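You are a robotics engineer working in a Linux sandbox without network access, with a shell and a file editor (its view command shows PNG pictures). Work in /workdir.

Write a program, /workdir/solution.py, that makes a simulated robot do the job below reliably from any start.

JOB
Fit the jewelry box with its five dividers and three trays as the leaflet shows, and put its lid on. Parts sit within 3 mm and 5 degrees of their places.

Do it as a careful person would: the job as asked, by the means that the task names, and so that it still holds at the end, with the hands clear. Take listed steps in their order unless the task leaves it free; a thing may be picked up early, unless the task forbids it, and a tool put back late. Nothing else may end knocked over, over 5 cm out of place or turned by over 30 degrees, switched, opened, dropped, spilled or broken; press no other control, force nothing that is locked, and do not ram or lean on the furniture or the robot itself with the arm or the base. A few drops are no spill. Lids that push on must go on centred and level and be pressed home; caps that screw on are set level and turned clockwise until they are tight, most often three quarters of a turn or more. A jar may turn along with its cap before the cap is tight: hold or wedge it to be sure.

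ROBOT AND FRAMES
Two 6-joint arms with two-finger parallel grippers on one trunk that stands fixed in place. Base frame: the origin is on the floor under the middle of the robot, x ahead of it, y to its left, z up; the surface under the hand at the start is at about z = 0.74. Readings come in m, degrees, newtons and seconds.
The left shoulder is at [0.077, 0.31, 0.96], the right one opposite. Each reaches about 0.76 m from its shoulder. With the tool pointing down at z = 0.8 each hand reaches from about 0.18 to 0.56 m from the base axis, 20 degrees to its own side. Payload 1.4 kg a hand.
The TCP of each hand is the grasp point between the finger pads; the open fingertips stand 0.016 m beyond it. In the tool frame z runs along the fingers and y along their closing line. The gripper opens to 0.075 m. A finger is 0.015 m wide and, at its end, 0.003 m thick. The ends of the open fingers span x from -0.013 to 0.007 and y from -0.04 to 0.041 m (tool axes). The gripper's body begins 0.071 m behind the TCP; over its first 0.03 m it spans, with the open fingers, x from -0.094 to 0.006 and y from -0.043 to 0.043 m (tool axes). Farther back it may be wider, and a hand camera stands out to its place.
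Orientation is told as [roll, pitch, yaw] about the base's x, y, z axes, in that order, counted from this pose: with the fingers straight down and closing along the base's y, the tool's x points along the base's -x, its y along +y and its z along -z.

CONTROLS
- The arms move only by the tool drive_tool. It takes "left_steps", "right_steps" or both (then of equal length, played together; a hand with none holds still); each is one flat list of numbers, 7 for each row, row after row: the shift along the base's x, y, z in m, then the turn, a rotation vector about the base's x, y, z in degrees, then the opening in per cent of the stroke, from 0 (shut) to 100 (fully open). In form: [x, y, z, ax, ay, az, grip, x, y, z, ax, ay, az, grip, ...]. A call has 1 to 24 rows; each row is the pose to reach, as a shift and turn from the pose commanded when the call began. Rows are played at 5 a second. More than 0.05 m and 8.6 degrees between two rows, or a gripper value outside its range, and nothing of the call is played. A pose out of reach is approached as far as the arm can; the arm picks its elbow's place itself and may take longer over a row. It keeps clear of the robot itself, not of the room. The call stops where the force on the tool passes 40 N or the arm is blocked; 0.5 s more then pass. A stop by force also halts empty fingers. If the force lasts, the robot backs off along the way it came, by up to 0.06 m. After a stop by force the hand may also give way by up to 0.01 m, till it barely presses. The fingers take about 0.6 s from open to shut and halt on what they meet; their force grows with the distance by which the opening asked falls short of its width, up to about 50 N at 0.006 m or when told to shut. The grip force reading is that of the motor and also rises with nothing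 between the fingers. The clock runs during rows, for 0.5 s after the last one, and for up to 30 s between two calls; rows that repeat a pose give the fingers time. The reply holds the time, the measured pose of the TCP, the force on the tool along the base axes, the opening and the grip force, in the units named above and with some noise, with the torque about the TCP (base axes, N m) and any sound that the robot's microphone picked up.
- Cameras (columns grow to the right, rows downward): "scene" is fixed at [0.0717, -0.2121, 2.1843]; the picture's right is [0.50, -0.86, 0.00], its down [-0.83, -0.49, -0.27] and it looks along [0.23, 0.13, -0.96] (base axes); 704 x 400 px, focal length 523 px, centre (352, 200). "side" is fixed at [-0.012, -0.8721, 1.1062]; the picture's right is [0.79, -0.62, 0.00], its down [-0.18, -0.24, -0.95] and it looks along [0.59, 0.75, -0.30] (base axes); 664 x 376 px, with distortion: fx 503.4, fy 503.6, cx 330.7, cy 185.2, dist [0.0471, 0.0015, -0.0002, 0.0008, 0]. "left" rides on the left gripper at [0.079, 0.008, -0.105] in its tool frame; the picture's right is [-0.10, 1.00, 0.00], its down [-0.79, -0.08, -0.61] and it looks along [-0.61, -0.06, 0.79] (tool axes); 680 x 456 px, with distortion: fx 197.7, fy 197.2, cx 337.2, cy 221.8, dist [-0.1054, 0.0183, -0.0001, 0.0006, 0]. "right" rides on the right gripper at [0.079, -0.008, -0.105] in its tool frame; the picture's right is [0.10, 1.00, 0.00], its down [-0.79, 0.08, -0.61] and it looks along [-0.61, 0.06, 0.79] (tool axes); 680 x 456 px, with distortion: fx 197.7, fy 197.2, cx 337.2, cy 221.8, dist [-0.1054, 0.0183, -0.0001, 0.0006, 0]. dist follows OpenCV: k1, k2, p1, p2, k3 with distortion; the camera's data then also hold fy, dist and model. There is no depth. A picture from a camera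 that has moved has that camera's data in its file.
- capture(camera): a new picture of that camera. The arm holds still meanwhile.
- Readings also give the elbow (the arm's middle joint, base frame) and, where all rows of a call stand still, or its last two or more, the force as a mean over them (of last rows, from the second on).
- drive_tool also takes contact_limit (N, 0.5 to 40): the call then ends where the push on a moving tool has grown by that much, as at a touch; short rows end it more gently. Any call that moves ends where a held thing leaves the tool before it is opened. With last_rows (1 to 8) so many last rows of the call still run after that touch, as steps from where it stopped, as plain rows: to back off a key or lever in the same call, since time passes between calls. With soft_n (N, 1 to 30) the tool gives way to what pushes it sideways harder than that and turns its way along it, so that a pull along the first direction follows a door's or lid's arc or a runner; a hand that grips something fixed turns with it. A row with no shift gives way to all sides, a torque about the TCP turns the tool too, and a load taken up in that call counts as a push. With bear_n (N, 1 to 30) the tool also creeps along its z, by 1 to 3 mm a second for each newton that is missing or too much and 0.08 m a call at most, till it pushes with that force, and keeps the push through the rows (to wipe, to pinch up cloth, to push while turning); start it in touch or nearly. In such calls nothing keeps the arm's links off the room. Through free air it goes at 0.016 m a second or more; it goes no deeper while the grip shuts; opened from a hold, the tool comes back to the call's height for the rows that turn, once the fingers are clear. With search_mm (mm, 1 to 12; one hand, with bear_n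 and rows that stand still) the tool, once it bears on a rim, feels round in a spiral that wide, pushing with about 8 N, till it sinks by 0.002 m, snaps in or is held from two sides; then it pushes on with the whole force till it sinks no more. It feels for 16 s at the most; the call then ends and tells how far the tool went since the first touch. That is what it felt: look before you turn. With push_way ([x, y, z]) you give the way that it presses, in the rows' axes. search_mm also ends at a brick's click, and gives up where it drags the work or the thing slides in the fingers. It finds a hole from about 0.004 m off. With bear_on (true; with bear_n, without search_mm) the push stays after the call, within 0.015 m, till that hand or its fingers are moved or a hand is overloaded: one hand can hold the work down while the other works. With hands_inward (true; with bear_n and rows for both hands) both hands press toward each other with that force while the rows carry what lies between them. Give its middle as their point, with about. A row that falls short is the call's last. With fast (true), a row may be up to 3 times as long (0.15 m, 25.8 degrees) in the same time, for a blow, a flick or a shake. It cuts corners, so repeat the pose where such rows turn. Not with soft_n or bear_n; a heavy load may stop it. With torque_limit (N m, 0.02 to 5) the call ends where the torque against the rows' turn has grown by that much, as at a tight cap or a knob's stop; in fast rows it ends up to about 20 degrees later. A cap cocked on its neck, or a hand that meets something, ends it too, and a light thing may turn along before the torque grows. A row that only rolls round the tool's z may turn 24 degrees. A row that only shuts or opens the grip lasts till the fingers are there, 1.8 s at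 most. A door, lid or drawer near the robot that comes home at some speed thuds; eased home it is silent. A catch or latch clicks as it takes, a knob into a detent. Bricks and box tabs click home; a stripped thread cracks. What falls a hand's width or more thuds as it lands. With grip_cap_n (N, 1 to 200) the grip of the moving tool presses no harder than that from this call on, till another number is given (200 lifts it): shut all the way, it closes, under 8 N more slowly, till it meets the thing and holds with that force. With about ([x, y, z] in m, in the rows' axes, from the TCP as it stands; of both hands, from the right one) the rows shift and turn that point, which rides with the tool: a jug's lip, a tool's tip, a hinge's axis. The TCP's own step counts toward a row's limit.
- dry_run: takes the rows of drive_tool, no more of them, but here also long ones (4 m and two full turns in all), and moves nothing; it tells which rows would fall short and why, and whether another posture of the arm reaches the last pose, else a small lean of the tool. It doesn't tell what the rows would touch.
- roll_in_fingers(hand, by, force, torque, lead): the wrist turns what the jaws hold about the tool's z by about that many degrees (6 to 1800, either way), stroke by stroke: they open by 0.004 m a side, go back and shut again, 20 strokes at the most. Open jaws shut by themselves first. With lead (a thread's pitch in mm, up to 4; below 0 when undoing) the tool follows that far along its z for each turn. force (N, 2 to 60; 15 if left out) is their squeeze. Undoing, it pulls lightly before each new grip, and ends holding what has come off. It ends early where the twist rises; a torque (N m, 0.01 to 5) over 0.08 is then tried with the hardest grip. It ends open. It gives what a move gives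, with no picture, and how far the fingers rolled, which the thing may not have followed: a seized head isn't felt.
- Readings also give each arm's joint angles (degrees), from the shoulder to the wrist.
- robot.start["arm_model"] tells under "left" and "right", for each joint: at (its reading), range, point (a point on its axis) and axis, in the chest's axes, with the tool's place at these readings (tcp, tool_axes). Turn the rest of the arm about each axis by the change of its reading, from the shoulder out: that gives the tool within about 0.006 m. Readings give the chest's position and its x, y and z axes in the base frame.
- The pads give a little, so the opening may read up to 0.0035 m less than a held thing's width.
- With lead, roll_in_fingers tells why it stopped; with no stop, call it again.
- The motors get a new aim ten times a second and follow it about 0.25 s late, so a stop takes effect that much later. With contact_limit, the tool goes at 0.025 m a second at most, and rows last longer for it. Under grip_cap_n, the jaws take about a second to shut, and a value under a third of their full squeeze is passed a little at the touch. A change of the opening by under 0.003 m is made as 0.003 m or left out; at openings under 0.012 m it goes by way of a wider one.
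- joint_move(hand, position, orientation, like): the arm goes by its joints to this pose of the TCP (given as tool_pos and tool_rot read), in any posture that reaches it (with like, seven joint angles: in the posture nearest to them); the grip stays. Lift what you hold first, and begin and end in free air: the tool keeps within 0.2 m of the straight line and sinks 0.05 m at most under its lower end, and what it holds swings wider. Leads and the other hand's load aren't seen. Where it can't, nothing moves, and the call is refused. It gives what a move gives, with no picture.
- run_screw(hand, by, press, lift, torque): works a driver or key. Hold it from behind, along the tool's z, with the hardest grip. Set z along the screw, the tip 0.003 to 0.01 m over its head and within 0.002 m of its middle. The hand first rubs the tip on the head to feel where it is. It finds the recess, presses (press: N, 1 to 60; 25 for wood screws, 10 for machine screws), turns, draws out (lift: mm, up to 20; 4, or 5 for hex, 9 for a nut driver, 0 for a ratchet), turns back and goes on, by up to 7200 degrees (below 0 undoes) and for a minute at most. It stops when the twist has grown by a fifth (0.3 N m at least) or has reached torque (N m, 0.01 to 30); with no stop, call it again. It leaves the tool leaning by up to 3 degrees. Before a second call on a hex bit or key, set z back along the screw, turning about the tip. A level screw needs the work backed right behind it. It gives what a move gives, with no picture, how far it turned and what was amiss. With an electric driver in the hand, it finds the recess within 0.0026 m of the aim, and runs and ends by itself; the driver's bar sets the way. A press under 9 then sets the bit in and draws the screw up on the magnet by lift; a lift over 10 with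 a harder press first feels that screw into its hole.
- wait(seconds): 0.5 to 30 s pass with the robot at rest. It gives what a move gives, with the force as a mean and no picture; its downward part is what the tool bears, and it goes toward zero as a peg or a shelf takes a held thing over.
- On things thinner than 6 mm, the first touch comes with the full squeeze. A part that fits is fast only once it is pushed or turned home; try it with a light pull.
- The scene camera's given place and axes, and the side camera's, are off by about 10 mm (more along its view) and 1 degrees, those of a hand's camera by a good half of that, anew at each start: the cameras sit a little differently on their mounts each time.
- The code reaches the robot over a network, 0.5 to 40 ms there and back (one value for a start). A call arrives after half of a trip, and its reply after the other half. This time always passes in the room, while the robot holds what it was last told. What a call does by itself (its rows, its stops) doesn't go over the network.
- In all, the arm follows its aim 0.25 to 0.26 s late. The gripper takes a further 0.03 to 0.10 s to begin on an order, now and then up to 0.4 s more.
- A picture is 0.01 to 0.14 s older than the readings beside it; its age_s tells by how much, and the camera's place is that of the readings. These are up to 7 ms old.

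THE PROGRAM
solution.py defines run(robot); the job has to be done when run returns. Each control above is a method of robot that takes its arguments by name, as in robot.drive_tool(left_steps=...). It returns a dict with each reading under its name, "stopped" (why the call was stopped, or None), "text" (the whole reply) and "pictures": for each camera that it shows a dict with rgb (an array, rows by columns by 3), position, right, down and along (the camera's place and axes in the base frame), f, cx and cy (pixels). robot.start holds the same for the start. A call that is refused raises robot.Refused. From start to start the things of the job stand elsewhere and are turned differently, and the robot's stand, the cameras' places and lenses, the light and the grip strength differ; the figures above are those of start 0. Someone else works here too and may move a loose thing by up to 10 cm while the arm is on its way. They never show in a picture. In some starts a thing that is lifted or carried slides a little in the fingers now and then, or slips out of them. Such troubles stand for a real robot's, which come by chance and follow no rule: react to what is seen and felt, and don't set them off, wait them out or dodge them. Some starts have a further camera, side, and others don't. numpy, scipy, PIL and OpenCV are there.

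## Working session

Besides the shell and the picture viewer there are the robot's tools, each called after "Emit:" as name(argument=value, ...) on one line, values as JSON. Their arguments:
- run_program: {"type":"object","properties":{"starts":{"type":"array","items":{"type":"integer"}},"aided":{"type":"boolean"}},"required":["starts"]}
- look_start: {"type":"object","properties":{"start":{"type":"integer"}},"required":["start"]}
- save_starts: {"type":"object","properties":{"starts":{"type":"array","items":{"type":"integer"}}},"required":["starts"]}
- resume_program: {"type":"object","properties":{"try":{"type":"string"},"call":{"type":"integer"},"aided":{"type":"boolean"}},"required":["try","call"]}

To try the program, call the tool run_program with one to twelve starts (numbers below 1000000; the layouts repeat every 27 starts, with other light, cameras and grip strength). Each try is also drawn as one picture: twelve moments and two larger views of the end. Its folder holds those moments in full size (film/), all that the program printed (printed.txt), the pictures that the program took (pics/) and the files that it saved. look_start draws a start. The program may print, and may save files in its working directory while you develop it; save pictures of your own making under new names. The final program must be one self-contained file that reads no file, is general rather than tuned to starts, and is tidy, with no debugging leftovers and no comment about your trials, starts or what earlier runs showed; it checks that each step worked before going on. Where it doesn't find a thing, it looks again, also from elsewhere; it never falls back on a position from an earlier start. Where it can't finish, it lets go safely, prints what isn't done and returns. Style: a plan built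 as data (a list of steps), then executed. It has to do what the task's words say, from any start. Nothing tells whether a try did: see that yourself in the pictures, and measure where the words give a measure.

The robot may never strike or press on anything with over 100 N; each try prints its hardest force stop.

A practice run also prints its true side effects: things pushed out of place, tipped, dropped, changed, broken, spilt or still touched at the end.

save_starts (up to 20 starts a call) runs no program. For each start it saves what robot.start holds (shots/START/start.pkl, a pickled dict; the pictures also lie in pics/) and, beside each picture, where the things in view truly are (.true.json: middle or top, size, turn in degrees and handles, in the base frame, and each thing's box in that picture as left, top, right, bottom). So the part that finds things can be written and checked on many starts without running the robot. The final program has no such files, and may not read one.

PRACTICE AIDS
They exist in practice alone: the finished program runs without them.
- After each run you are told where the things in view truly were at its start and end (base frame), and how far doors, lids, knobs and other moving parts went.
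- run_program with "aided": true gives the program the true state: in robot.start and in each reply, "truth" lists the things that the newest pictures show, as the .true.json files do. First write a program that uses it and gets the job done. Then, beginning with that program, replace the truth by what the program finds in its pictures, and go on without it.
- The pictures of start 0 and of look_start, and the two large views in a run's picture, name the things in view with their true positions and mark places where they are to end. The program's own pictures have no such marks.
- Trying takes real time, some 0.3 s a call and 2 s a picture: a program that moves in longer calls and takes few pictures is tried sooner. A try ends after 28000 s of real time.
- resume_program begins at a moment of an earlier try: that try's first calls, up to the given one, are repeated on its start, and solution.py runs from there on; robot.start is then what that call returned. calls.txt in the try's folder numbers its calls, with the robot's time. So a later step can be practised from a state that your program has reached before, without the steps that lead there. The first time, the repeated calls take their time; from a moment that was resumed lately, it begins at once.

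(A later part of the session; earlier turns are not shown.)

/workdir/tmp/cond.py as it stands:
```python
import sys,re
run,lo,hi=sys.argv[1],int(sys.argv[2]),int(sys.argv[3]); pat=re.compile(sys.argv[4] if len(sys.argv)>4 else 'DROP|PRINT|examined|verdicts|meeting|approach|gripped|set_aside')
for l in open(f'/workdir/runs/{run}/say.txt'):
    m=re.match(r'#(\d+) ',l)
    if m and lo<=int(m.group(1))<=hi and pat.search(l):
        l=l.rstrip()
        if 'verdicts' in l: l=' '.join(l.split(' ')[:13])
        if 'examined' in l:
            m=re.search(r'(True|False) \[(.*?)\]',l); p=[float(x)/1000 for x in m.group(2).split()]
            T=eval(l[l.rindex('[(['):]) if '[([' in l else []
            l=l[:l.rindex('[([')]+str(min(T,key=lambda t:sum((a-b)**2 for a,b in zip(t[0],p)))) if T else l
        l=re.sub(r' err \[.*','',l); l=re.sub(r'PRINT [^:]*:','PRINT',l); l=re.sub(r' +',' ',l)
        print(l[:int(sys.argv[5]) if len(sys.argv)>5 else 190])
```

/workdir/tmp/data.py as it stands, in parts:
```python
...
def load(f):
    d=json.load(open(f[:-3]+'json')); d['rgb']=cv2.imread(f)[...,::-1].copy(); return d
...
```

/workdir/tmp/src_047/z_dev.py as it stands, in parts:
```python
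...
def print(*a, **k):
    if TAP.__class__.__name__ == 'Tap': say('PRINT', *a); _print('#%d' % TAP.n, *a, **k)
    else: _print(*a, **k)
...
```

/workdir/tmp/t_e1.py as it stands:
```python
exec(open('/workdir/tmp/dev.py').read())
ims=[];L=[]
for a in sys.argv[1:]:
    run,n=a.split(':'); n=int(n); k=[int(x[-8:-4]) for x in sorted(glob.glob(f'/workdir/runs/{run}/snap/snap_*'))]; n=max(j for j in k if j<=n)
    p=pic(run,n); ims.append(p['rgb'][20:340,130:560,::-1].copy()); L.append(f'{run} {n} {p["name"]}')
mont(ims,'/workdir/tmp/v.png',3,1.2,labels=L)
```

Emit:
run_program(starts=[229,230,231,232,233,234,235,236,237,238,239,240], aided=true)

```text
start 229: the program ran to its end; ended at 1230 s after 1047 calls; force stops 0; side effects: none; picture: runs/048_start229/film.png
truly, at the start (base frame, m): jewelry box middle [0.458, -0.024, 0.771], turned -82.0 degrees; long divider middle [0.555, 0.284, 0.763], turned -94.0 degrees; long divider middle [0.603, 0.281, 0.763], turned -94.0 degrees; short divider middle [0.411, 0.295, 0.763], turned -94.0 degrees; short divider middle [0.459, 0.291, 0.763], turned -94.0 degrees; short divider middle [0.507, 0.288, 0.763], turned -94.0 degrees; red-lined tray middle [0.401, -0.435, 0.758], turned -110.0 degrees; green-lined tray middle [0.617, -0.167, 0.758], turned -173.0 degrees; blue-lined tray middle [0.457, -0.335, 0.758], turned 91.0 degrees; jewelry box lid middle [0.673, -0.376, 0.766], turned 0.0 degrees; tray board middle [0.523, -0.309, 0.744], turned -91.0 degrees; divider board middle [0.531, 0.286, 0.749], turned -94.0 degrees
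truly, at the end (base frame, m): jewelry box middle [0.399, -0.003, 0.771], turned -101.0 degrees; long divider middle [0.419, -0.007, 0.762], turned 79.0 degrees; long divider middle [0.378, 0.001, 0.762], turned 79.0 degrees; short divider middle [0.39, -0.048, 0.762], turned 169.0 degrees; short divider middle [0.399, -0.003, 0.762], turned 169.0 degrees; short divider middle [0.407, 0.041, 0.762], turned 169.0 degrees; red-lined tray middle [0.411, 0.055, 0.785], turned -102.0 degrees; green-lined tray middle [0.399, -0.004, 0.785], turned -102.0 degrees; blue-lined tray middle [0.387, -0.061, 0.785], turned 79.0 degrees; jewelry box lid middle [0.399, -0.002, 0.814], turned 79.0 degrees; tray board middle [0.523, -0.309, 0.744], turned -91.0 degrees; divider board middle [0.531, 0.286, 0.749], turned -94.0 degrees
#472 fit the left short divider: dropped on purpose
#741 put the green tray in the middle: dropped on purpose
#767 put the green tray in the middle: the green is not where it was
#884 put the blue tray on the right: dropped on purpose
#1047 done
#1047 end t=1230 real=2319

start 230: the program ran to its end; ended at 1306 s after 1096 calls; force stops 0; side effects: none; picture: runs/048_start230/film.png
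truly, at the start (base frame, m): jewelry box middle [0.472, 0.085, 0.771], turned -74.0 degrees; long divider middle [0.545, 0.401, 0.763], turned -96.0 degrees; long divider middle [0.593, 0.396, 0.763], turned -96.0 degrees; short divider middle [0.402, 0.415, 0.763], turned -96.0 degrees; short divider middle [0.45, 0.41, 0.763], turned -96.0 degrees; short divider middle [0.497, 0.405, 0.763], turned -96.0 degrees; red-lined tray middle [0.375, -0.406, 0.756], turned 143.0 degrees; green-lined tray middle [0.376, -0.119, 0.758], turned -139.0 degrees; blue-lined tray middle [0.519, -0.105, 0.758], turned -53.0 degrees; jewelry box lid middle [0.64, -0.267, 0.766], turned -4.0 degrees; tray board middle [0.495, -0.229, 0.744], turned -82.0 degrees; divider board middle [0.521, 0.403, 0.749], turned -96.0 degrees
truly, at the end (base frame, m): jewelry box middle [0.347, 0.071, 0.771], turned -102.0 degrees; long divider middle [0.367, 0.067, 0.762], turned -102.0 degrees; long divider middle [0.327, 0.075, 0.762], turned -102.0 degrees; short divider middle [0.338, 0.026, 0.762], turned 168.0 degrees; short divider middle [0.347, 0.071, 0.762], turned 169.0 degrees; short divider middle [0.356, 0.115, 0.762], turned -12.0 degrees; red-lined tray middle [0.359, 0.129, 0.785], turned -102.0 degrees; green-lined tray middle [0.347, 0.071, 0.785], turned -102.0 degrees; blue-lined tray middle [0.335, 0.013, 0.785], turned -102.0 degrees; jewelry box lid middle [0.347, 0.072, 0.814], turned 78.0 degrees; divider board middle [0.523, 0.403, 0.749], turned -96.0 degrees; tray board middle [0.495, -0.229, 0.744], turned -82.0 degrees
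#67 fit the far long divider: dropped on purpose
#109 fit the far long divider: dropped on purpose
#570 fit the left short divider: dropped on purpose
#735 put the red tray on the left: dropped on purpose
#1006 put the lid on: dropped on purpose
#1096 done
#1096 end t=1306 real=2165

start 231: the program ran to its end; ended at 1176 s after 1004 calls; force stops 0; side effects: none; picture: runs/048_start231/film.png
truly, at the start (base frame, m): jewelry box middle [0.559, 0.089, 0.771], turned -70.0 degrees; long divider middle [0.593, 0.418, 0.763], turned -83.0 degrees; long divider middle [0.641, 0.424, 0.763], turned -83.0 degrees; short divider middle [0.45, 0.401, 0.763], turned -83.0 degrees; short divider middle [0.498, 0.407, 0.763], turned -83.0 degrees; short divider middle [0.545, 0.412, 0.763], turned -83.0 degrees; red-lined tray middle [0.419, -0.368, 0.756], turned -83.0 degrees; green-lined tray middle [0.499, -0.093, 0.758], turned 75.0 degrees; blue-lined tray middle [0.491, -0.274, 0.758], turned -112.0 degrees; jewelry box lid middle [0.682, -0.246, 0.766], turned 176.0 degrees; tray board middle [0.568, -0.234, 0.744], turned -98.0 degrees
truly, at the end (base frame, m): jewelry box middle [0.369, 0.069, 0.771], turned -78.0 degrees; long divider middle [0.389, 0.073, 0.762], turned -78.0 degrees; long divider middle [0.349, 0.065, 0.762], turned -78.0 degrees; short divider middle [0.37, 0.069, 0.762], turned -168.0 degrees; short divider middle [0.361, 0.113, 0.762], turned -169.0 degrees; short divider middle [0.378, 0.025, 0.762], turned -168.0 degrees; red-lined tray middle [0.358, 0.127, 0.785], turned 101.0 degrees; green-lined tray middle [0.369, 0.069, 0.785], turned 101.0 degrees; blue-lined tray middle [0.382, 0.011, 0.785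], turned -79.0 degrees; jewelry box lid middle [0.37, 0.07, 0.814], turned -79.0 degrees; divider board middle [0.567, 0.415, 0.749], turned -83.0 degrees
#234 fit the right short divider: dropped on purpose
#583 put the red tray on the left: dropped on purpose
#788 put the blue tray on the right: dropped on purpose
#912 put the lid on: dropped on purpose
#1004 done
#1004 end t=1176 real=1986

start 232: the program ran to its end; ended at 1374 s after 1135 calls; force stops 0; side effects: none; picture: runs/048_start232/film.png
truly, at the start (base frame, m): jewelry box middle [0.519, -0.004, 0.771], turned -123.0 degrees; long divider middle [0.539, 0.312, 0.763], turned -85.0 degrees; long divider middle [0.587, 0.316, 0.763], turned -85.0 degrees; short divider middle [0.396, 0.3, 0.763], turned -85.0 degrees; short divider middle [0.443, 0.304, 0.763], turned -85.0 degrees; short divider middle [0.491, 0.308, 0.763], turned -85.0 degrees; red-lined tray middle [0.49, -0.434, 0.758], turned -62.0 degrees; green-lined tray middle [0.294, -0.125, 0.749], turned -5.0 degrees; blue-lined tray middle [0.497, -0.23, 0.758], turned 154.0 degrees; jewelry box lid middle [0.682, -0.36, 0.766], turned -168.0 degrees; tray board middle [0.538, -0.336, 0.744], turned -89.0 degrees; divider board middle [0.515, 0.31, 0.749], turned -85.0 degrees
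truly, at the end (base frame, m): jewelry box middle [0.407, 0.02, 0.771], turned -80.0 degrees; long divider middle [0.427, 0.024, 0.762], turned 100.0 degrees; long divider middle [0.387, 0.017, 0.762], turned 100.0 degrees; short divider middle [0.407, 0.02, 0.762], turned -170.0 degrees; short divider middle [0.399, 0.065, 0.762], turned 10.0 degrees; short divider middle [0.415, -0.025, 0.762], turned -170.0 degrees; red-lined tray middle [0.398, 0.078, 0.785], turned 100.0 degrees; green-lined tray middle [0.407, 0.018, 0.785], turned -80.0 degrees; blue-lined tray middle [0.417, -0.039, 0.785], turned -80.0 degrees; jewelry box lid middle [0.407, 0.021, 0.814], turned -80.0 degrees; divider board middle [0.516, 0.31, 0.749], turned -85.0 degrees; tray board middle [0.538, -0.336, 0.744], turned -89.0 degrees
#155 fit the near long divider: dropped on purpose
#287 fit the right short divider: dropped on purpose
#331 fit the right short divider: dropped on purpose
#606 fit the left short divider: the short is not where it was
#1052 put the lid on: dropped on purpose
#1135 done
#1135 end t=1374 real=2233

start 233: the program ran to its end; ended at 1674 s after 1070 calls; force stops 0; side effects: none; picture: runs/048_start233/film.png
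truly, at the start (base frame, m): jewelry box middle [0.521, 0.017, 0.771], turned -87.0 degrees; long divider middle [0.546, 0.3, 0.763], turned -93.0 degrees; long divider middle [0.594, 0.298, 0.763], turned -93.0 degrees; short divider middle [0.402, 0.307, 0.763], turned -93.0 degrees; short divider middle [0.45, 0.305, 0.763], turned -93.0 degrees; short divider middle [0.498, 0.303, 0.763], turned -93.0 degrees; red-lined tray middle [0.489, -0.344, 0.758], turned 141.0 degrees; green-lined tray middle [0.369, -0.094, 0.749], turned 161.0 degrees; blue-lined tray middle [0.535, -0.555, 0.749], turned 91.0 degrees; jewelry box lid middle [0.68, -0.387, 0.766], turned -119.0 degrees; divider board middle [0.522, 0.302, 0.749], turned -93.0 degrees; tray board middle [0.53, -0.325, 0.744], turned -90.0 degrees
truly, at the end (base frame, m): jewelry box middle [0.329, -0.034, 0.771], turned -104.0 degrees; long divider middle [0.349, -0.039, 0.762], turned 76.0 degrees; long divider middle [0.309, -0.029, 0.762], turned 76.0 degrees; short divider middle [0.319, -0.078, 0.762], turned 166.0 degrees; short divider middle [0.456, 0.307, 0.773], turned -94.0 degrees; short divider middle [0.329, -0.034, 0.762], turned 166.0 degrees; red-lined tray middle [0.489, -0.344, 0.758], turned 141.0 degrees; green-lined tray middle [0.299, 0.243, 0.749], turned -179.0 degrees; blue-lined tray middle [0.535, -0.555, 0.749], turned 91.0 degrees; jewelry box lid middle [0.68, -0.387, 0.766], turned -119.0 degrees; tray board middle [0.53, -0.325, 0.744], turned -90.0 degrees; jewelry box leaflet middle [0.817, -0.027, 0.873], turned -89.0 degrees; divider board middle [0.52, 0.301, 0.749], turned -93.0 degrees
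#110 fit the far long divider: the left arm stopped: stopped in row 5 (left hand): the held thing left the tool; the commanded pose is now the measured one
#171 fit the far long divider: dropped on purpose
#210 fit the far long divider: the long has slipped out of the fingers
#313 fit the far long divider: the left arm stopped: stopped in row 22 (left hand): the held thing left the tool; the commanded pose is now the measured one
#402 fit the far long divider: the long is not where it was
#583 fit the near long divider: the fingers did not get round the long
#821 fit the middle short divider: the left arm stopped: stopped in row 3 (left hand): the held thing left the tool; the commanded pose is now the measured one
#864 fit the middle short divider: the left arm stopped: stopped in row 3 (left hand): the held thing left the tool; the commanded pose is now the measured one
#914 fit the middle short divider: the fingers did not get round the short
#1052 fit the left short divider: no grasp reaches the short
#1070 fit the left short divider: no grasp reaches the short
#1070 CRASH TimeoutError('dev cap')
#1070 end t=1674 real=2703

start 234: the program ran to its end; ended at 1265 s after 753 calls; force stops 0; side effects: none; picture: runs/048_start234/film.png
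truly, at the start (base frame, m): jewelry box middle [0.445, 0.078, 0.771], turned -67.0 degrees; long divider middle [0.562, 0.388, 0.763], turned -92.0 degrees; long divider middle [0.61, 0.386, 0.763], turned -92.0 degrees; short divider middle [0.418, 0.392, 0.763], turned -92.0 degrees; short divider middle [0.466, 0.391, 0.763], turned -92.0 degrees; short divider middle [0.514, 0.389, 0.763], turned -92.0 degrees; red-lined tray middle [0.407, -0.301, 0.758], turned 71.0 degrees; green-lined tray middle [0.418, -0.099, 0.757], turned 100.0 degrees; blue-lined tray middle [0.441, -0.423, 0.754], turned 110.0 degrees; jewelry box lid middle [0.657, -0.309, 0.766], turned -73.0 degrees; tray board middle [0.519, -0.236, 0.744], turned -84.0 degrees; divider board middle [0.538, 0.388, 0.749], turned -92.0 degrees
truly, at the end (base frame, m): jewelry box middle [0.384, 0.047, 0.771], turned -77.0 degrees; long divider middle [0.403, 0.052, 0.762], turned -77.0 degrees; long divider middle [0.364, 0.042, 0.762], turned -77.0 degrees; short divider middle [0.394, 0.003, 0.762], turned -167.0 degrees; short divider middle [0.383, 0.047, 0.762], turned -167.0 degrees; short divider middle [0.373, 0.091, 0.762], turned -167.0 degrees; red-lined tray middle [0.371, 0.105, 0.785], turned 103.0 degrees; green-lined tray middle [0.425, -0.072, 0.769], turned 108.0 degrees; blue-lined tray middle [0.441, -0.423, 0.754], turned 110.0 degrees; jewelry box lid middle [0.657, -0.309, 0.766], turned -73.0 degrees; tray board middle [0.519, -0.236, 0.744], turned -84.0 degrees; divider board middle [0.539, 0.388, 0.749], turned -92.0 degrees
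#504 put the red tray on the left: dropped on purpose
#622 put the green tray in the middle: dropped on purpose
#636 put the green tray in the middle: no green was found
#653 put the green tray in the middle: no green was found
#664 put the green tray in the middle: no green was found
#675 put the green tray in the middle: no green was found
#686 put the green tray in the middle: no green was found
#703 put the green tray in the middle: no green was found
#714 put the green tray in the middle: no green was found
#725 put the green tray in the middle: no green was found
#736 put the green tray in the middle: no green was found
#753 put the green tray in the middle: no green was found
#753 CRASH TimeoutError('dev cap')
#753 end t=1265 real=2721

start 235: the program ran to its end; ended at 878 s after 863 calls; force stops 0; side effects: none; picture: runs/048_start235/film.png
truly, at the start (base frame, m): jewelry box middle [0.518, -0.023, 0.771], turned -117.0 degrees; long divider middle [0.543, 0.306, 0.763], turned -85.0 degrees; long divider middle [0.59, 0.31, 0.763], turned -85.0 degrees; short divider middle [0.399, 0.295, 0.763], turned -85.0 degrees; short divider middle [0.447, 0.299, 0.763], turned -85.0 degrees; short divider middle [0.495, 0.302, 0.763], turned -85.0 degrees; red-lined tray middle [0.416, -0.443, 0.758], turned 27.0 degrees; green-lined tray middle [0.295, -0.189, 0.754], turned 51.0 degrees; blue-lined tray middle [0.414, -0.327, 0.758], turned -94.0 degrees; jewelry box lid middle [0.575, -0.338, 0.766], turned -94.0 degrees; tray board middle [0.495, -0.333, 0.744], turned -94.0 degrees; divider board middle [0.519, 0.304, 0.749], turned -85.0 degrees
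truly, at the end (base frame, m): jewelry box middle [0.411, -0.002, 0.771], turned -102.0 degrees; long divider middle [0.431, -0.007, 0.762], turned 78.0 degrees; long divider middle [0.391, 0.002, 0.762], turned 78.0 degrees; short divider middle [0.402, -0.047, 0.762], turned 168.0 degrees; short divider middle [0.411, -0.003, 0.762], turned 168.0 degrees; short divider middle [0.421, 0.042, 0.762], turned 168.0 degrees; red-lined tray middle [0.424, 0.056, 0.785], turned 78.0 degrees; green-lined tray middle [0.411, -0.003, 0.785], turned 78.0 degrees; blue-lined tray middle [0.399, -0.061, 0.785], turned -102.0 degrees; jewelry box lid middle [0.411, -0.002, 0.814], turned -102.0 degrees; tray board middle [0.495, -0.333, 0.744], turned -94.0 degrees; divider board middle [0.52, 0.305, 0.749], turned -85.0 degrees
#695 put the blue tray on the right: dropped on purpose
#863 done
#863 end t=878 real=1366

start 236: the program ran to its end; ended at 1472 s after 1233 calls; force stops 0; side effects: none; picture: runs/048_start236/film.png
truly, at the start (base frame, m): jewelry box middle [0.447, 0.097, 0.771], turned -116.0 degrees; long divider middle [0.546, 0.407, 0.763], turned -82.0 degrees; long divider middle [0.593, 0.414, 0.763], turned -82.0 degrees; short divider middle [0.403, 0.386, 0.763], turned -82.0 degrees; short divider middle [0.451, 0.393, 0.763], turned -82.0 degrees; short divider middle [0.498, 0.4, 0.763], turned -82.0 degrees; red-lined tray middle [0.446, -0.41, 0.754], turned -112.0 degrees; green-lined tray middle [0.643, 0.004, 0.749], turned 162.0 degrees; blue-lined tray middle [0.431, -0.283, 0.758], turned 78.0 degrees; jewelry box lid middle [0.658, -0.303, 0.766], turned -64.0 degrees; tray board middle [0.545, -0.233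, 0.744], turned -91.0 degrees; divider board middle [0.522, 0.404, 0.749], turned -82.0 degrees
truly, at the end (base frame, m): jewelry box middle [0.386, 0.052, 0.771], turned -92.0 degrees; long divider middle [0.366, 0.052, 0.762], turned 88.0 degrees; long divider middle [0.407, 0.051, 0.762], turned 88.0 degrees; short divider middle [0.384, 0.007, 0.762], turned 178.0 degrees; short divider middle [0.386, 0.052, 0.762], turned 178.0 degrees; short divider middle [0.388, 0.096, 0.762], turned 178.0 degrees; red-lined tray middle [0.389, 0.111, 0.785], turned -92.0 degrees; green-lined tray middle [0.387, 0.052, 0.785], turned 88.0 degrees; blue-lined tray middle [0.383, -0.007, 0.785], turned 88.0 degrees; jewelry box lid middle [0.386, 0.052, 0.814], turned 88.0 degrees; divider board middle [0.525, 0.404, 0.749], turned -82.0 degrees
#67 fit the far long divider: dropped on purpose
#111 fit the far long divider: dropped on purpose
#599 fit the left short divider: dropped on purpose
#778 put the red tray on the left: dropped on purpose
#981 put the blue tray on the right: dropped on purpose
#1022 put the blue tray on the right: the right arm stopped: stopped in row 5 (right hand): the held thing left the tool; the commanded pose is now the measured one
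#1143 put the lid on: dropped on purpose
#1233 done
#1233 end t=1472 real=2306

start 237: the program ran to its end; ended at 1135 s after 1049 calls; force stops 0; side effects: none; picture: runs/048_start237/film.png
truly, at the start (base frame, m): jewelry box middle [0.488, 0.072, 0.771], turned -90.0 degrees; long divider middle [0.54, 0.397, 0.763], turned -101.0 degrees; long divider middle [0.588, 0.388, 0.763], turned -101.0 degrees; short divider middle [0.399, 0.425, 0.763], turned -101.0 degrees; short divider middle [0.446, 0.416, 0.763], turned -101.0 degrees; short divider middle [0.493, 0.407, 0.763], turned -101.0 degrees; red-lined tray middle [0.473, -0.412, 0.755], turned 3.0 degrees; green-lined tray middle [0.344, -0.106, 0.758], turned 74.0 degrees; blue-lined tray middle [0.411, -0.27, 0.758], turned -61.0 degrees; jewelry box lid middle [0.596, -0.22, 0.766], turned -83.0 degrees; tray board middle [0.516, -0.229, 0.744], turned -83.0 degrees; divider board middle [0.517, 0.402, 0.749], turned -101.0 degrees
truly, at the end (base frame, m): jewelry box middle [0.366, 0.045, 0.771], turned -103.0 degrees; long divider middle [0.386, 0.04, 0.762], turned 77.0 degrees; long divider middle [0.346, 0.049, 0.762], turned -103.0 degrees; short divider middle [0.356, 0.001, 0.762], turned 167.0 degrees; short divider middle [0.376, 0.089, 0.762], turned -13.0 degrees; short divider middle [0.366, 0.045, 0.762], turned 167.0 degrees; red-lined tray middle [0.379, 0.103, 0.785], turned 77.0 degrees; green-lined tray middle [0.366, 0.045, 0.785], turned 77.0 degrees; blue-lined tray middle [0.353, -0.013, 0.785], turned 77.0 degrees; jewelry box lid middle [0.366, 0.044, 0.814], turned -102.0 degrees; divider board middle [0.517, 0.402, 0.749], turned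 -101.0 degrees
#358 fit the middle short divider: dropped on purpose
#666 put the red tray on the left: dropped on purpose
#965 put the lid on: dropped on purpose
#1049 done
#1049 end t=1135 real=1820

start 238: the program ran to its end; ended at 1107 s after 953 calls; force stops 0; side effects: none; picture: runs/048_start238/film.png
truly, at the start (base frame, m): jewelry box middle [0.466, 0.167, 0.771], turned -78.0 degrees; long divider middle [0.55, 0.446, 0.763], turned -90.0 degrees; long divider middle [0.598, 0.446, 0.763], turned -90.0 degrees; short divider middle [0.406, 0.445, 0.763], turned -90.0 degrees; short divider middle [0.454, 0.445, 0.763], turned -90.0 degrees; short divider middle [0.502, 0.446, 0.763], turned -90.0 degrees; red-lined tray middle [0.299, -0.308, 0.749], turned 48.0 degrees; green-lined tray middle [0.462, -0.025, 0.755], turned 91.0 degrees; blue-lined tray middle [0.453, -0.177, 0.758], turned -90.0 degrees; jewelry box lid middle [0.692, -0.216, 0.766], turned -30.0 degrees; divider board middle [0.526, 0.446, 0.749], turned -90.0 degrees; tray board middle [0.535, -0.177, 0.744], turned -90.0 degrees
truly, at the end (base frame, m): jewelry box middle [0.325, 0.114, 0.771], turned -101.0 degrees; long divider middle [0.345, 0.11, 0.762], turned -102.0 degrees; long divider middle [0.305, 0.119, 0.762], turned -102.0 degrees; short divider middle [0.316, 0.071, 0.762], turned 169.0 degrees; short divider middle [0.326, 0.114, 0.762], turned 169.0 degrees; short divider middle [0.335, 0.159, 0.762], turned -11.0 degrees; red-lined tray middle [0.337, 0.172, 0.785], turned -101.0 degrees; green-lined tray middle [0.325, 0.115, 0.785], turned 79.0 degrees; blue-lined tray middle [0.314, 0.057, 0.785], turned -101.0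 degrees; jewelry box lid middle [0.325, 0.114, 0.814], turned 79.0 degrees; divider board middle [0.526, 0.446, 0.749], turned -90.0 degrees
#148 fit the near long divider: dropped on purpose
#398 fit the middle short divider: dropped on purpose
#625 put the red tray on the left: dropped on purpose
#953 done
#953 end t=1107 real=2039

start 239: the program ran to its end; ended at 1063 s after 927 calls; force stops 0; side effects: none; picture: runs/048_start239/film.png
truly, at the start (base frame, m): jewelry box middle [0.459, -0.041, 0.771], turned -65.0 degrees; long divider middle [0.557, 0.261, 0.763], turned -84.0 degrees; long divider middle [0.605, 0.266, 0.763], turned -84.0 degrees; short divider middle [0.414, 0.245, 0.763], turned -84.0 degrees; short divider middle [0.461, 0.25, 0.763], turned -84.0 degrees; short divider middle [0.509, 0.255, 0.763], turned -84.0 degrees; red-lined tray middle [0.632, -0.227, 0.758], turned 79.0 degrees; green-lined tray middle [0.369, -0.22, 0.758], turned -85.0 degrees; blue-lined tray middle [0.435, -0.345, 0.758], turned -95.0 degrees; jewelry box lid middle [0.633, -0.433, 0.766], turned -91.0 degrees; divider board middle [0.533, 0.258, 0.749], turned -84.0 degrees; tray board middle [0.516, -0.352, 0.744], turned -95.0 degrees
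truly, at the end (base frame, m): jewelry box middle [0.377, -0.004, 0.771], turned -100.0 degrees; long divider middle [0.398, -0.008, 0.762], turned 80.0 degrees; long divider middle [0.357, -0.001, 0.762], turned 80.0 degrees; short divider middle [0.37, -0.049, 0.762], turned 170.0 degrees; short divider middle [0.377, -0.004, 0.762], turned 170.0 degrees; short divider middle [0.385, 0.04, 0.762], turned 170.0 degrees; red-lined tray middle [0.388, 0.054, 0.785], turned 80.0 degrees; green-lined tray middle [0.378, -0.003, 0.785], turned -100.0 degrees; blue-lined tray middle [0.367, -0.063, 0.785], turned -100.0 degrees; jewelry box lid middle [0.378, -0.004, 0.814], turned -100.0 degrees; tray board middle [0.516, -0.352, 0.744], turned -95.0 degrees; divider board middle [0.535, 0.258, 0.749], turned -84.0 degrees
#154 fit the near long divider: dropped on purpose
#561 put the red tray on the left: dropped on purpose
#756 put the blue tray on the right: dropped on purpose
#927 done
#927 end t=1062 real=1749

start 240: the program ran to its end; ended at 1098 s after 974 calls; force stops 0; side effects: none; picture: runs/048_start240/film.png
truly, at the start (base frame, m): jewelry box middle [0.466, 0.037, 0.771], turned -97.0 degrees; long divider middle [0.544, 0.347, 0.763], turned -100.0 degrees; long divider middle [0.591, 0.339, 0.763], turned -100.0 degrees; short divider middle [0.402, 0.371, 0.763], turned -100.0 degrees; short divider middle [0.449, 0.363, 0.763], turned -100.0 degrees; short divider middle [0.496, 0.355, 0.763], turned -100.0 degrees; red-lined tray middle [0.395, -0.401, 0.758], turned 178.0 degrees; green-lined tray middle [0.413, -0.119, 0.755], turned 89.0 degrees; blue-lined tray middle [0.415, -0.276, 0.758], turned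 -92.0 degrees; jewelry box lid middle [0.573, -0.253, 0.766], turned 79.0 degrees; divider board middle [0.52, 0.351, 0.749], turned -100.0 degrees; tray board middle [0.497, -0.28, 0.744], turned -92.0 degrees
truly, at the end (base frame, m): jewelry box middle [0.367, 0.038, 0.771], turned -94.0 degrees; long divider middle [0.387, 0.037, 0.762], turned 86.0 degrees; long divider middle [0.347, 0.039, 0.762], turned 86.0 degrees; short divider middle [0.364, -0.007, 0.762], turned 176.0 degrees; short divider middle [0.367, 0.038, 0.762], turned 176.0 degrees; short divider middle [0.37, 0.083, 0.762], turned 176.0 degrees; red-lined tray middle [0.372, 0.098, 0.785], turned -94.0 degrees; green-lined tray middle [0.368, 0.039, 0.785], turned 86.0 degrees; blue-lined tray middle [0.363, -0.021, 0.785], turned -94.0 degrees; jewelry box lid middle [0.367, 0.039, 0.814], turned 86.0 degrees; divider board middle [0.52, 0.351, 0.749], turned -100.0 degrees; tray board middle [0.497, -0.28, 0.744], turned -92.0 degrees
#147 fit the near long divider: dropped on purpose
#335 fit the right short divider: dropped on purpose
#732 put the green tray in the middle: dropped on purpose
#974 done
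#974 end t=1098 real=1977
```

```bash
cd /workdir; python tmp/cond.py 048_start233 780 1080 'PRINT|survey|examined|approach|====|gripped|hold|set_aside|meeting|verdicts' 200 | cut -c1-200; python tmp/t_e1.py 048_start233:1064 048_start233:1067 048_start233:1070 048_start234:630 048_start234:633 048_start234:636
```

```text
#801 ==== put_in ('short', 0, 0, 90) t=1279 real=2293
#801 approach short left pitch 0 roll 0 w 6.0 cost 0.0 [437.6 300.8 749.2] 87
#819 gripped w 5.1 miss [ 0.7 -0.6 2.4 -0.1 0.1 -0.1]
#821 PRINT the left arm stopped: stopped in row 3 (left hand): the held thing left the tool; the commanded pose is now the measured one
#836 verdicts 36 2 127/1.00(r-0 p1 z772) 126/1.00(r-0 p0 z772) 126/1.00(r-0 p-0 z772)
#838 examined short at [442.5 302.5] True [445. 301.6 771.5] tilt 1 ['L:short 0.98/186/s0'] ERR [ 0.3 2.5 -2.5] ([0.455, 0.305, 0.773], 0)
#838 survey box(319,-38,-104) rack(509,298,-93) board(525,-326,91) short(445,302,87) short(707,-167,90) red(482,-348,141) green(288,240,-179) blue(530,-557,92) lid(675,-390,61)
#838 ==== put_in ('short', 0, 0, 90) t=1339 real=2350
#838 approach short left pitch 0 roll 0 w 6.0 cost 0.0 [445.1 301.7 757.7] 87
#856 gripped w 5.1 miss [ 0.5 -0.5 0.2 0.1 0.3 0. ]
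#860 hold [-0.2 0.1 -0.1 0. -0.4 0.1] w 5.1
#864 PRINT the left arm stopped: stopped in row 3 (left hand): the held thing left the tool; the commanded pose is now the measured one
#879 verdicts 36 2 78/0.94(r-11 p-6 z766) 77/0.93(r-11 p-6 z766) 73/0.98(r-11 p-1 z763)
#881 examined short at [482.5 300. ] True [482. 300.3 766.6] tilt 13 ['L:short 0.94/179/s1'] ERR [-1. -1.1 2.7] ([0.495, 0.302, 0.763], 10)
#881 survey box(321,-39,-103) rack(509,299,-93) board(525,-326,91) short(485,299,85) short(707,-167,90) red(482,-350,141) green(288,240,-179) blue(530,-558,92) lid(675,-390,61)
#881 ==== put_in ('short', 0, 0, 90) t=1410 real=2422
#881 approach short right pitch 0 roll -15 w 6.0 cost 8.5 [ 706.8 -167.3 739.4] 90
#884 approach short right pitch 20 roll 15 w 6.0 cost 9.0 [ 706.8 -167.1 740.8] 90
#914 PRINT the fingers did not get round the short
#930 verdicts 36 2 32/0.74(r82 p-1 z751) 23/0.72(r-96 p0 z758) 22/0.72(r-99 p0 z752)
#932 examined short at [ 705. -152.5] True [ 738.4 -161.3 750.3] tilt 83 ['R:short 0.73/226/s1>0.70/242/s2'] ERR [-22. 430.9 -11.7] ([0.319, -0.078, 0.762], 0)
#932 survey box(324,-39,-103) rack(510,298,-93) board(525,-327,91) short(485,299,85) short(725,-161,89) red(482,-350,141) green(289,238,-179) blue(530,-558,92) lid(675,-390,61)
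#932 ==== put_in ('short', 0, 0, 90) t=1507 real=2517
#932 approach short left pitch 0 roll 0 w 6.0 cost 0.3 [484.9 298.9 753.2] 85
#950 gripped w 5.1 miss [ 0.4 -0.3 0.6 -0. 0.9 -0.2]
#954 hold [ 0.7 0.2 0.3 0.1 -5.3 0.3] w 5.1
#1052 ==== put_in ('short', -45, 0, 90) t=1615 real=2635
#1052 PRINT no grasp reaches the short
#1068 verdicts 36 2 55/0.83(r-35 p6 z758) 23/0.69(r100 p1 z746) 15/0.71(r-78 p-4 z774)
#1070 examined short at [ 690. -157.5] True [ 694.2 -170.6 757.6] tilt 36 ['R:short 0.81/187/s1'] ERR [-14.9 392.5 -4.8] ([0.319, -0.078, 0.762], 0)
#1070 survey box(323,-37,-105) rack(509,298,-93) board(525,-327,91) short(702,-169,96) red(480,-350,141) green(289,240,-179) blue(528,-558,91) lid(673,-390,61)
#1070 ==== put_in ('short', -45, 0, 90) t=1674 real=2699
#1070 PRINT no grasp reaches the short
#1070 PRINT CRASH TimeoutError('dev cap')
#1070 PRINT end t=1674 real=2703
```

View /workdir/tmp/v.png

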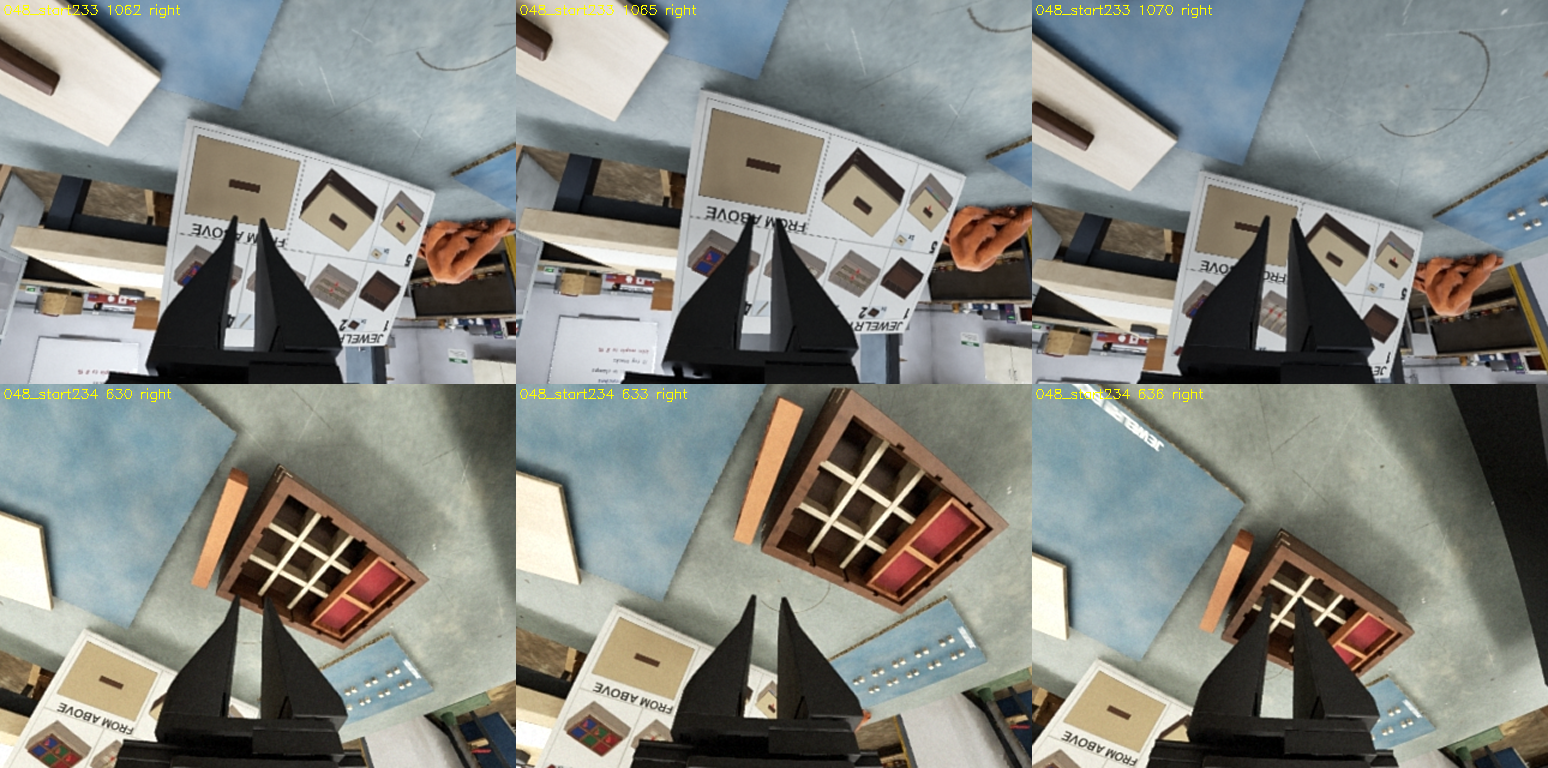

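```bash
cd /workdir && python tmp/cond.py 048_start233 0 800 'PRINT|survey|examined|verdicts|DROP' 300 | cut -c1-300; grep -h "verdicts" -A3 runs/0[3-4]*/say.txt | grep -E "verdicts|examined" | paste - - | grep "examined \(short\|long\)" | grep True | sed -E 's/.*verdicts [0-9]+ ([0-9]) ([-0-9]+)\/([0-9.]+).*examined (\w+).*\[.([LR]:[^]]*)\] ERR (\[[^]]*\]).*/\2 \3 \1 \4 \5 \6/' | sort -n | head -24
```

```text
#3 survey box(520,5,-87) rack(522,288,-93) board(527,-335,90) long(592,285,87) long(545,288,87) short(498,290,87) short(450,293,87) short(402,295,87) red(488,-360,141) green(370,-102,161) blue(532,-565,91) lid(680,-400,61)
#110 PRINT the left arm stopped: stopped in row 5 (left hand): the held thing left the tool; the commanded pose is now the measured one
#125 verdicts 36 2 111/0.99(r-111 p0 z757) 111/1.00(r-111 p0 z757) 110/0.99(r-112 p0 z757)
#127 examined long at [527.5 287.5] True [526.3 287.5 756.7] tilt 111 ['L:long 0.99/131/s0'] ERR [ 0.3 1. -0.5] ([0.523, 0.289, 0.757], 116)
#136 verdicts 36 2 22/0.73(r-81 p0 z753) 21/0.71(r104 p-3 z779) 19/0.73(r-77 p-3 z774)
#136 examined short at [ 700. -157.5] False [ 714.7 -167.4 787.8] tilt 0 ['R:box 0.95/185/s1'] ERR [419.3 300.1 25. ] ([0.497, 0.302, 0.763], 10)
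#142 verdicts 36 2 61/0.84(r-17 p-0 z752) 20/0.71(r-73 p-4 z772) 17/0.71(r-77 p-4 z767)
#144 examined short at [ 715. -167.5] True [ 706.4 -168. 753.3] tilt 17 ['R:short 0.85/175/s0'] ERR [421.6 291.3 -9.5] ([0.497, 0.302, 0.763], 10)
#144 survey box(382,20,-101) rack(526,300,-93) board(533,-326,90) long(598,296,87) long(539,287,88) short(406,306,87) short(454,303,87) short(711,-168,90) red(491,-351,141) green(303,240,-179) blue(539,-556,91) lid(685,-391,61)
#168 DROP long 0 of 19 at [587.4 295.7 815.9]
#171 PRINT dropped on purpose
#185 verdicts 36 2 70/0.79(r-73 p-3 z767) 69/0.79(r-72 p-3 z767) 69/0.79(r-73 p-3 z767)
#187 examined long at [547.5 310. ] True [542.6 312.1 767. ] tilt 73 ['L:long 0.82/258/s0'] ERR [-0.5 -1.4 -0.1] ([0.539, 0.314, 0.767], 72)
#187 survey box(383,19,-101) rack(526,300,-93) board(533,-327,90) long(555,309,79) long(540,287,87) short(406,305,87) short(454,303,87) short(710,-168,90) red(492,-351,141) green(302,242,-179) blue(538,-556,91) lid(683,-393,60)
#210 PRINT the long has slipped out of the fingers
#223 verdicts 36 2 125/0.95(r-64 p0 z757) 125/0.95(r-64 p0 z757) 125/0.95(r-64 p0 z757)
#225 examined long at [577.5 315. ] True [574. 317.8 756.7] tilt 64 ['L:long 0.92/212/s0'] ERR [-0.2 0.7 -0.4] ([0.57, 0.319, 0.757], 64)
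#225 survey box(382,20,-101) rack(527,299,-93) board(532,-328,90) long(556,309,79) long(586,317,86) short(406,306,87) short(454,303,87) short(710,-168,90) red(492,-351,141) green(302,240,-179) blue(537,-558,91) lid(684,-393,60)
#313 PRINT the left arm stopped: stopped in row 22 (left hand): the held thing left the tool; the commanded pose is now the measured one
#329 verdicts 168 2 143/1.00(r179 p4 z761) 143/1.00(r179 p4 z761) 141/1.00(r180 p4 z760)
#331 examined long at [467.5 122.5] True [472.2 117.1 760.1] tilt 176 ['L:long 0.99/199/s0'] ERR [ 0.6 0.4 -0.2] ([0.471, 0.12, 0.76], 176)
#331 survey box(378,20,-102) rack(521,301,-93) board(532,-326,90) long(472,116,102) long(582,315,86) short(401,308,87) short(446,303,87) short(709,-167,90) red(490,-350,141) green(297,240,-179) blue(537,-557,91) lid(683,-390,61)
#402 PRINT the long is not where it was
#413 verdicts 36 2 119/0.99(r-90 p4 z750) 88/1.00(r-96 p4 z750) 88/1.00(r-96 p4 z750)
#415 examined long at [ 365. -207.5] True [ 362.2 -220. 750. ] tilt 90 ['R:long 1.00/136/s0'] ERR [ 0.8 0.9 -0.9] ([0.362, -0.216, 0.751], 95)
#415 survey box(357,-79,-133) rack(519,301,-93) board(533,-325,90) long(373,-228,52) long(582,315,86) short(400,306,87) short(445,303,87) short(709,-167,90) red(489,-347,140) green(297,240,-179) blue(536,-556,91) lid(682,-389,61)
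#583 PRINT the fingers did not get round the long
#598 verdicts 36 2 82/0.96(r-91 p0 z761) 82/0.96(r-92 p0 z761) 82/0.96(r-92 p0 z761)
#600 examined long at [555. 307.5] True [561.9 311.5 761.6] tilt 91 ['L:long 0.97/155/s4'] ERR [ 1.2 4.5 -1.4] ([0.572, 0.315, 0.762], 90)
#600 survey box(318,-38,-103) rack(509,297,-93) board(526,-326,91) long(576,313,95) short(390,304,87) short(438,301,87) short(707,-167,90) red(483,-348,141) green(289,239,-179) blue(531,-556,92) lid(676,-388,61)
32 0.74 2 short R:short 0.73/226/s1>0.70/242/s2' [-22.  430.9 -11.7]
33 0.75 2 short L:short 1.00/78/s0' [-0.1 -0.3  0.3]
35 0.78 2 short L:short 1.00/56/s0' [-0.7 -6.9  3. ]
37 0.80 2 short L:short 1.00/56/s0' [-0.7 -6.7  2.7]
37 0.82 2 long L:long 0.96/79/s0' [16.  13.7 11.2]
38 0.78 2 short R:short 0.79/167/s2' [ 88.  352.7  -4.1]
40 0.76 2 short R:short 0.79/146/s0' [-1.6  0.4 -1.2]
40 0.82 2 short L:short 0.83/159/s0' [-3.  -4.8  7.8]
42 0.80 2 short R:short 0.86/226/s3' [203.4 324.6 -32.3]
44 0.96 2 short R:short 0.98/57/s0' [-0.2 -1.8  1.6]
47 0.75 2 long L:long 0.77/267/s0' [-38.7  -9.1  13. ]
47 0.98 2 short L:short 1.00/86/s1' [ 1.1 -0.5 -0.4]
49 0.99 2 short L:short 1.00/48/s0' [ 0.5 -0.8  0.2]
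52 0.79 2 short L:short 0.78/178/s0' [-0.6  2.3  0.1]
52 0.96 2 short L:short 0.96/100/s0' [ 0.2 -1.3  0.5]
52 1.00 1 short R:short 1.00/159/s0' [0.3 1.1 1.3]
53 0.82 2 short L:short 0.82/158/s0' [-1.  -0.1 -2.1]
54 0.89 2 short L:short 1.00/80/s0' [ 1.5  0.6 -1.5]
55 0.83 2 short R:short 0.81/187/s1' [-14.9 392.5  -4.8]
55 0.98 2 short L:short 0.95/47/s0' [-0.1 -1.9  3.4]
56 0.99 2 short L:short 1.00/90/s0' [ 0.2  0.5 -0.1]
57 0.96 2 short L:short 0.98/89/s0' [-1.1 -7.1 13.7]
57 0.98 2 short L:short 0.98/80/s0' [ 0.8  0.  -0.6]
57 1.00 2 short L:short 1.00/88/s0' [ 1.5  1.8 -0.9]
```

```bash
cd /workdir && python tmp/cond.py 048_start233 331 404 '.' 220 | cut -c1-220; python - <<'E'
import pickle,numpy as np
L=pickle.load(open('/workdir/runs/048_start233/log.pkl','rb'))
last=None
for i in range(330,416):
    t=L[i][2].get('truth') or []; t=t['things'] if isinstance(t,dict) else t
    s=[(x['name'][:11],x['centre'],x['yaw'],x['tilt']) for x in t if x['name']=='jewelry box' or (x['name'].startswith('long') and x['centre'][1]<0.28)]
    if s!=last and s: print(i+1,L[i][0],L[i][2].get('left_tool_pos'),L[i][2].get('right_tool_pos'),s)
    last=s
E
```

```text
#331 look L:long 0.99/199/s0
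#331 examined long at [467.5 122.5] True [472.2 117.1 760.1] tilt 176 ['L:long 0.99/199/s0'] ERR [ 0.6 0.4 -0.2] ([0.471, 0.12, 0.76], 176)
#331 survey box(378,20,-102) rack(521,301,-93) board(532,-326,90) long(472,116,102) long(582,315,86) short(401,308,87) short(446,303,87) short(709,-167,90) red(490,-350,141) green(297,240,-179) blue(537,-557,91) lid(683,
#331 ==== put_in ('long', 0, 20.5, 0) t=656 real=1296
#331 approach long left pitch 165 roll 6 w 6.0 cost 2.6 [472.3 116.2 773.9] 102
#334 look L:long 0.87/224/s1 L:box 0.91/446/s1
#337 look L:long 0.90/222/s2 L:box 0.98/383/s3
#348 look L:long 0.58/207/s1>0.69/194/s4 L:box 0.86/261/s1
#349 gripped w 5.1 miss [ 0.3 -1.2 -0.3 -0. -0.4 -0. ]
#353 look L:long 1.00/39/s2
#353 hold [-0.2 0.4 0.5 0.6 0. 1.6] w 5.1
#353 meeting left [ 522.7 81.5 1000.5] [ 5.7 40.9 101.3 -50.5 20.8 90.1] taker [ 23.5 41.1 101.7 -52.8 28.5 90. ] gap 94
#355 approach long right pitch 5 roll 0 w 6.0 cost 2.7 [462.9 78.5 994.1] -180
#359 look R:long?- R:boxX0.36/226/s3>0.36/246/s3
#362 look R:long 0.71/24/s5>0.58/24/s1 R:boxX0.15/162/s3>0.39/167/s1
#364 look R:long?- R:boxX0.16/173/s5>0.35/195/s6
#378 look R:long 0.59/34/s0>0.62/45/s9 R:boxX0.20/107/s8>0.38/102/s1
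#379 gripped w 4.6 miss [-0.1 3.3 1.6 -0.1 -0.5 0.9]
#387 look R:long 0.30/112/s8>0.71/84/s15
#387 hold [ -5. 1.1 -24.3 2.1 20. -0. ] w 4.6
#387 set_aside long
#391 look R:long 0.63/64/s5>0.57/72/s1
#391 hold [ -6.2 0.1 -32. -0.6 22.7 0.1] w 4.6
#402 look R:longX0.43/131/s2>0.51/148/s6
#402 PRINT the long is not where it was
331 capture None None [('jewelry box', [0.379, 0.021, 0.771], -101.0, 0), ('long divide', [0.471, 0.12, 0.76], -77.0, 176)]
349 drive_tool [0.4868, 0.0604, 0.7718] [0.2427, -0.5036, 0.9725] [('jewelry box', [0.379, 0.021, 0.771], -101.0, 0), ('long divide', [0.472, 0.12, 0.76], -78.0, 174)]
350 drive_tool [0.4877, 0.0612, 0.7855] [0.2427, -0.5036, 0.9725] [('jewelry box', [0.379, 0.021, 0.771], -101.0, 0), ('long divide', [0.472, 0.12, 0.772], -78.0, 174)]
351 drive_tool [0.4905, 0.0769, 0.8537] [0.2427, -0.5036, 0.9725] [('jewelry box', [0.379, 0.021, 0.771], -101.0, 0), ('long divide', [0.473, 0.124, 0.801], -75.0, 155)]
352 wait [0.4904, 0.077, 0.8557] [0.2427, -0.5036, 0.9725] [('jewelry box', [0.379, 0.021, 0.771], -101.0, 0), ('long divide', [0.473, 0.124, 0.803], -75.0, 155)]
354 drive_tool [0.5763, 0.0329, 0.8879] [0.2428, -0.5035, 0.9725] [('jewelry box', [0.359, -0.071, 0.771], -131.0, 0), ('long divide', [0.533, -0.001, 0.841], 17.0, 114)]
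355 drive_tool [0.5268, 0.0855, 0.995] [0.2428, -0.5035, 0.9725] [('jewelry box', [0.356, -0.076, 0.771], -133.0, 0), ('long divide', [0.467, 0.027, 1.003], 29.0, 92)]
356 drive_tool [0.526, 0.0859, 0.9964] [0.4905, -0.0735, 0.9948] [('jewelry box', [0.356, -0.076, 0.771], -133.0, 0), ('long divide', [0.466, 0.028, 1.005], 29.0, 92)]
363 wait [0.5257, 0.0861, 0.9968] [0.4574, 0.019, 0.9976] [('jewelry box', [0.356, -0.076, 0.771], -133.0, 0), ('long divide', [0.466, 0.028, 1.006], 29.0, 92)]
370 drive_tool [0.5257, 0.086, 0.9973] [0.4771, 0.0428, 0.9964] [('jewelry box', [0.356, -0.076, 0.771], -133.0, 0), ('long divide', [0.466, 0.029, 1.006], 29.0, 92)]
379 drive_tool [0.5262, 0.0863, 0.9964] [0.481, 0.0649, 1.0015] [('jewelry box', [0.356, -0.076, 0.771], -133.0, 0), ('long divide', [0.467, 0.029, 1.002], 29.0, 91)]
380 drive_tool [0.5256, 0.0865, 0.9978] [0.4812, 0.0652, 0.9996] [('jewelry box', [0.356, -0.076, 0.771], -133.0, 0), ('long divide', [0.467, 0.029, 1.0], 29.0, 90)]
382 drive_tool [0.2549, 0.498, 0.9635] [0.4811, 0.0652, 0.9991] [('jewelry box', [0.356, -0.076, 0.771], -133.0, 0), ('long divide', [0.466, 0.029, 1.0], 29.0, 90)]
384 drive_tool [0.2365, 0.4992, 0.9684] [0.4478, -0.137, 0.8907] [('jewelry box', [0.356, -0.076, 0.771], -133.0, 0), ('long divide', [0.43, -0.146, 0.916], -2.0, 30)]
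385 drive_tool [0.2365, 0.4993, 0.9685] [0.3498, -0.2415, 0.9013] [('jewelry box', [0.356, -0.076, 0.771], -133.0, 0), ('long divide', [0.341, -0.24, 0.928], 2.0, 25)]
386 wait [0.2365, 0.4993, 0.9686] [0.3479, -0.2425, 0.902] [('jewelry box', [0.356, -0.076, 0.771], -133.0, 0), ('long divide', [0.339, -0.242, 0.929], 2.0, 25)]
388 drive_tool [0.2365, 0.4994, 0.9688] [0.341, -0.2295, 0.8456] [('jewelry box', [0.356, -0.076, 0.771], -133.0, 0), ('long divide', [0.337, -0.212, 0.868], -83.0, 5)]
389 drive_tool [0.2365, 0.4994, 0.9688] [0.3433, -0.2306, 0.8436] [('jewelry box', [0.356, -0.076, 0.771], -133.0, 0), ('long divide', [0.34, -0.212, 0.865], -87.0, 5)]
390 wait [0.2365, 0.4994, 0.9688] [0.3435, -0.2306, 0.8432] [('jewelry box', [0.356, -0.076, 0.771], -133.0, 0), ('long divide', [0.34, -0.212, 0.865], -88.0, 5)]
392 drive_tool [0.2365, 0.4994, 0.9689] [0.3423, -0.2337, 0.779] [('jewelry box', [0.356, -0.076, 0.771], -133.0, 0), ('long divide', [0.34, -0.22, 0.809], -88.0, 18)]
393 drive_tool [0.2365, 0.4994, 0.9689] [0.3461, -0.2349, 0.777] [('jewelry box', [0.356, -0.076, 0.771], -133.0, 0), ('long divide', [0.344, -0.22, 0.808], -88.0, 19)]
394 drive_tool [0.2365, 0.4994, 0.9689] [0.348, -0.2359, 0.7749] [('jewelry box', [0.356, -0.076, 0.771], -133.0, 0), ('long divide', [0.346, -0.221, 0.806], -89.0, 20)]
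395 drive_tool [0.2365, 0.4994, 0.9689] [0.3497, -0.2363, 0.7743] [('jewelry box', [0.356, -0.076, 0.771], -133.0, 0), ('long divide', [0.347, -0.222, 0.806], -89.0, 20)]
396 drive_tool [0.2365, 0.4995, 0.9689] [0.3527, -0.2362, 0.7725] [('jewelry box', [0.356, -0.076, 0.771], -133.0, 0), ('long divide', [0.351, -0.222, 0.804], -89.0, 19)]
398 drive_tool [0.2363, 0.4996, 0.9693] [0.3519, -0.2376, 0.7713] [('jewelry box', [0.356, -0.076, 0.771], -133.0, 0), ('long divide', [0.355, -0.223, 0.79], -103.0, 25)]
399 drive_tool [0.2363, 0.4996, 0.9693] [0.3532, -0.2375, 0.796] [('jewelry box', [0.356, -0.076, 0.771], -133.0, 0), ('long divide', [0.369, -0.22, 0.764], -116.0, 19)]
400 drive_tool [0.2363, 0.4996, 0.9693] [0.3547, -0.2369, 0.8427] [('jewelry box', [0.356, -0.076, 0.771], -133.0, 0), ('long divide', [0.362, -0.216, 0.751], -128.0, 95)]
```

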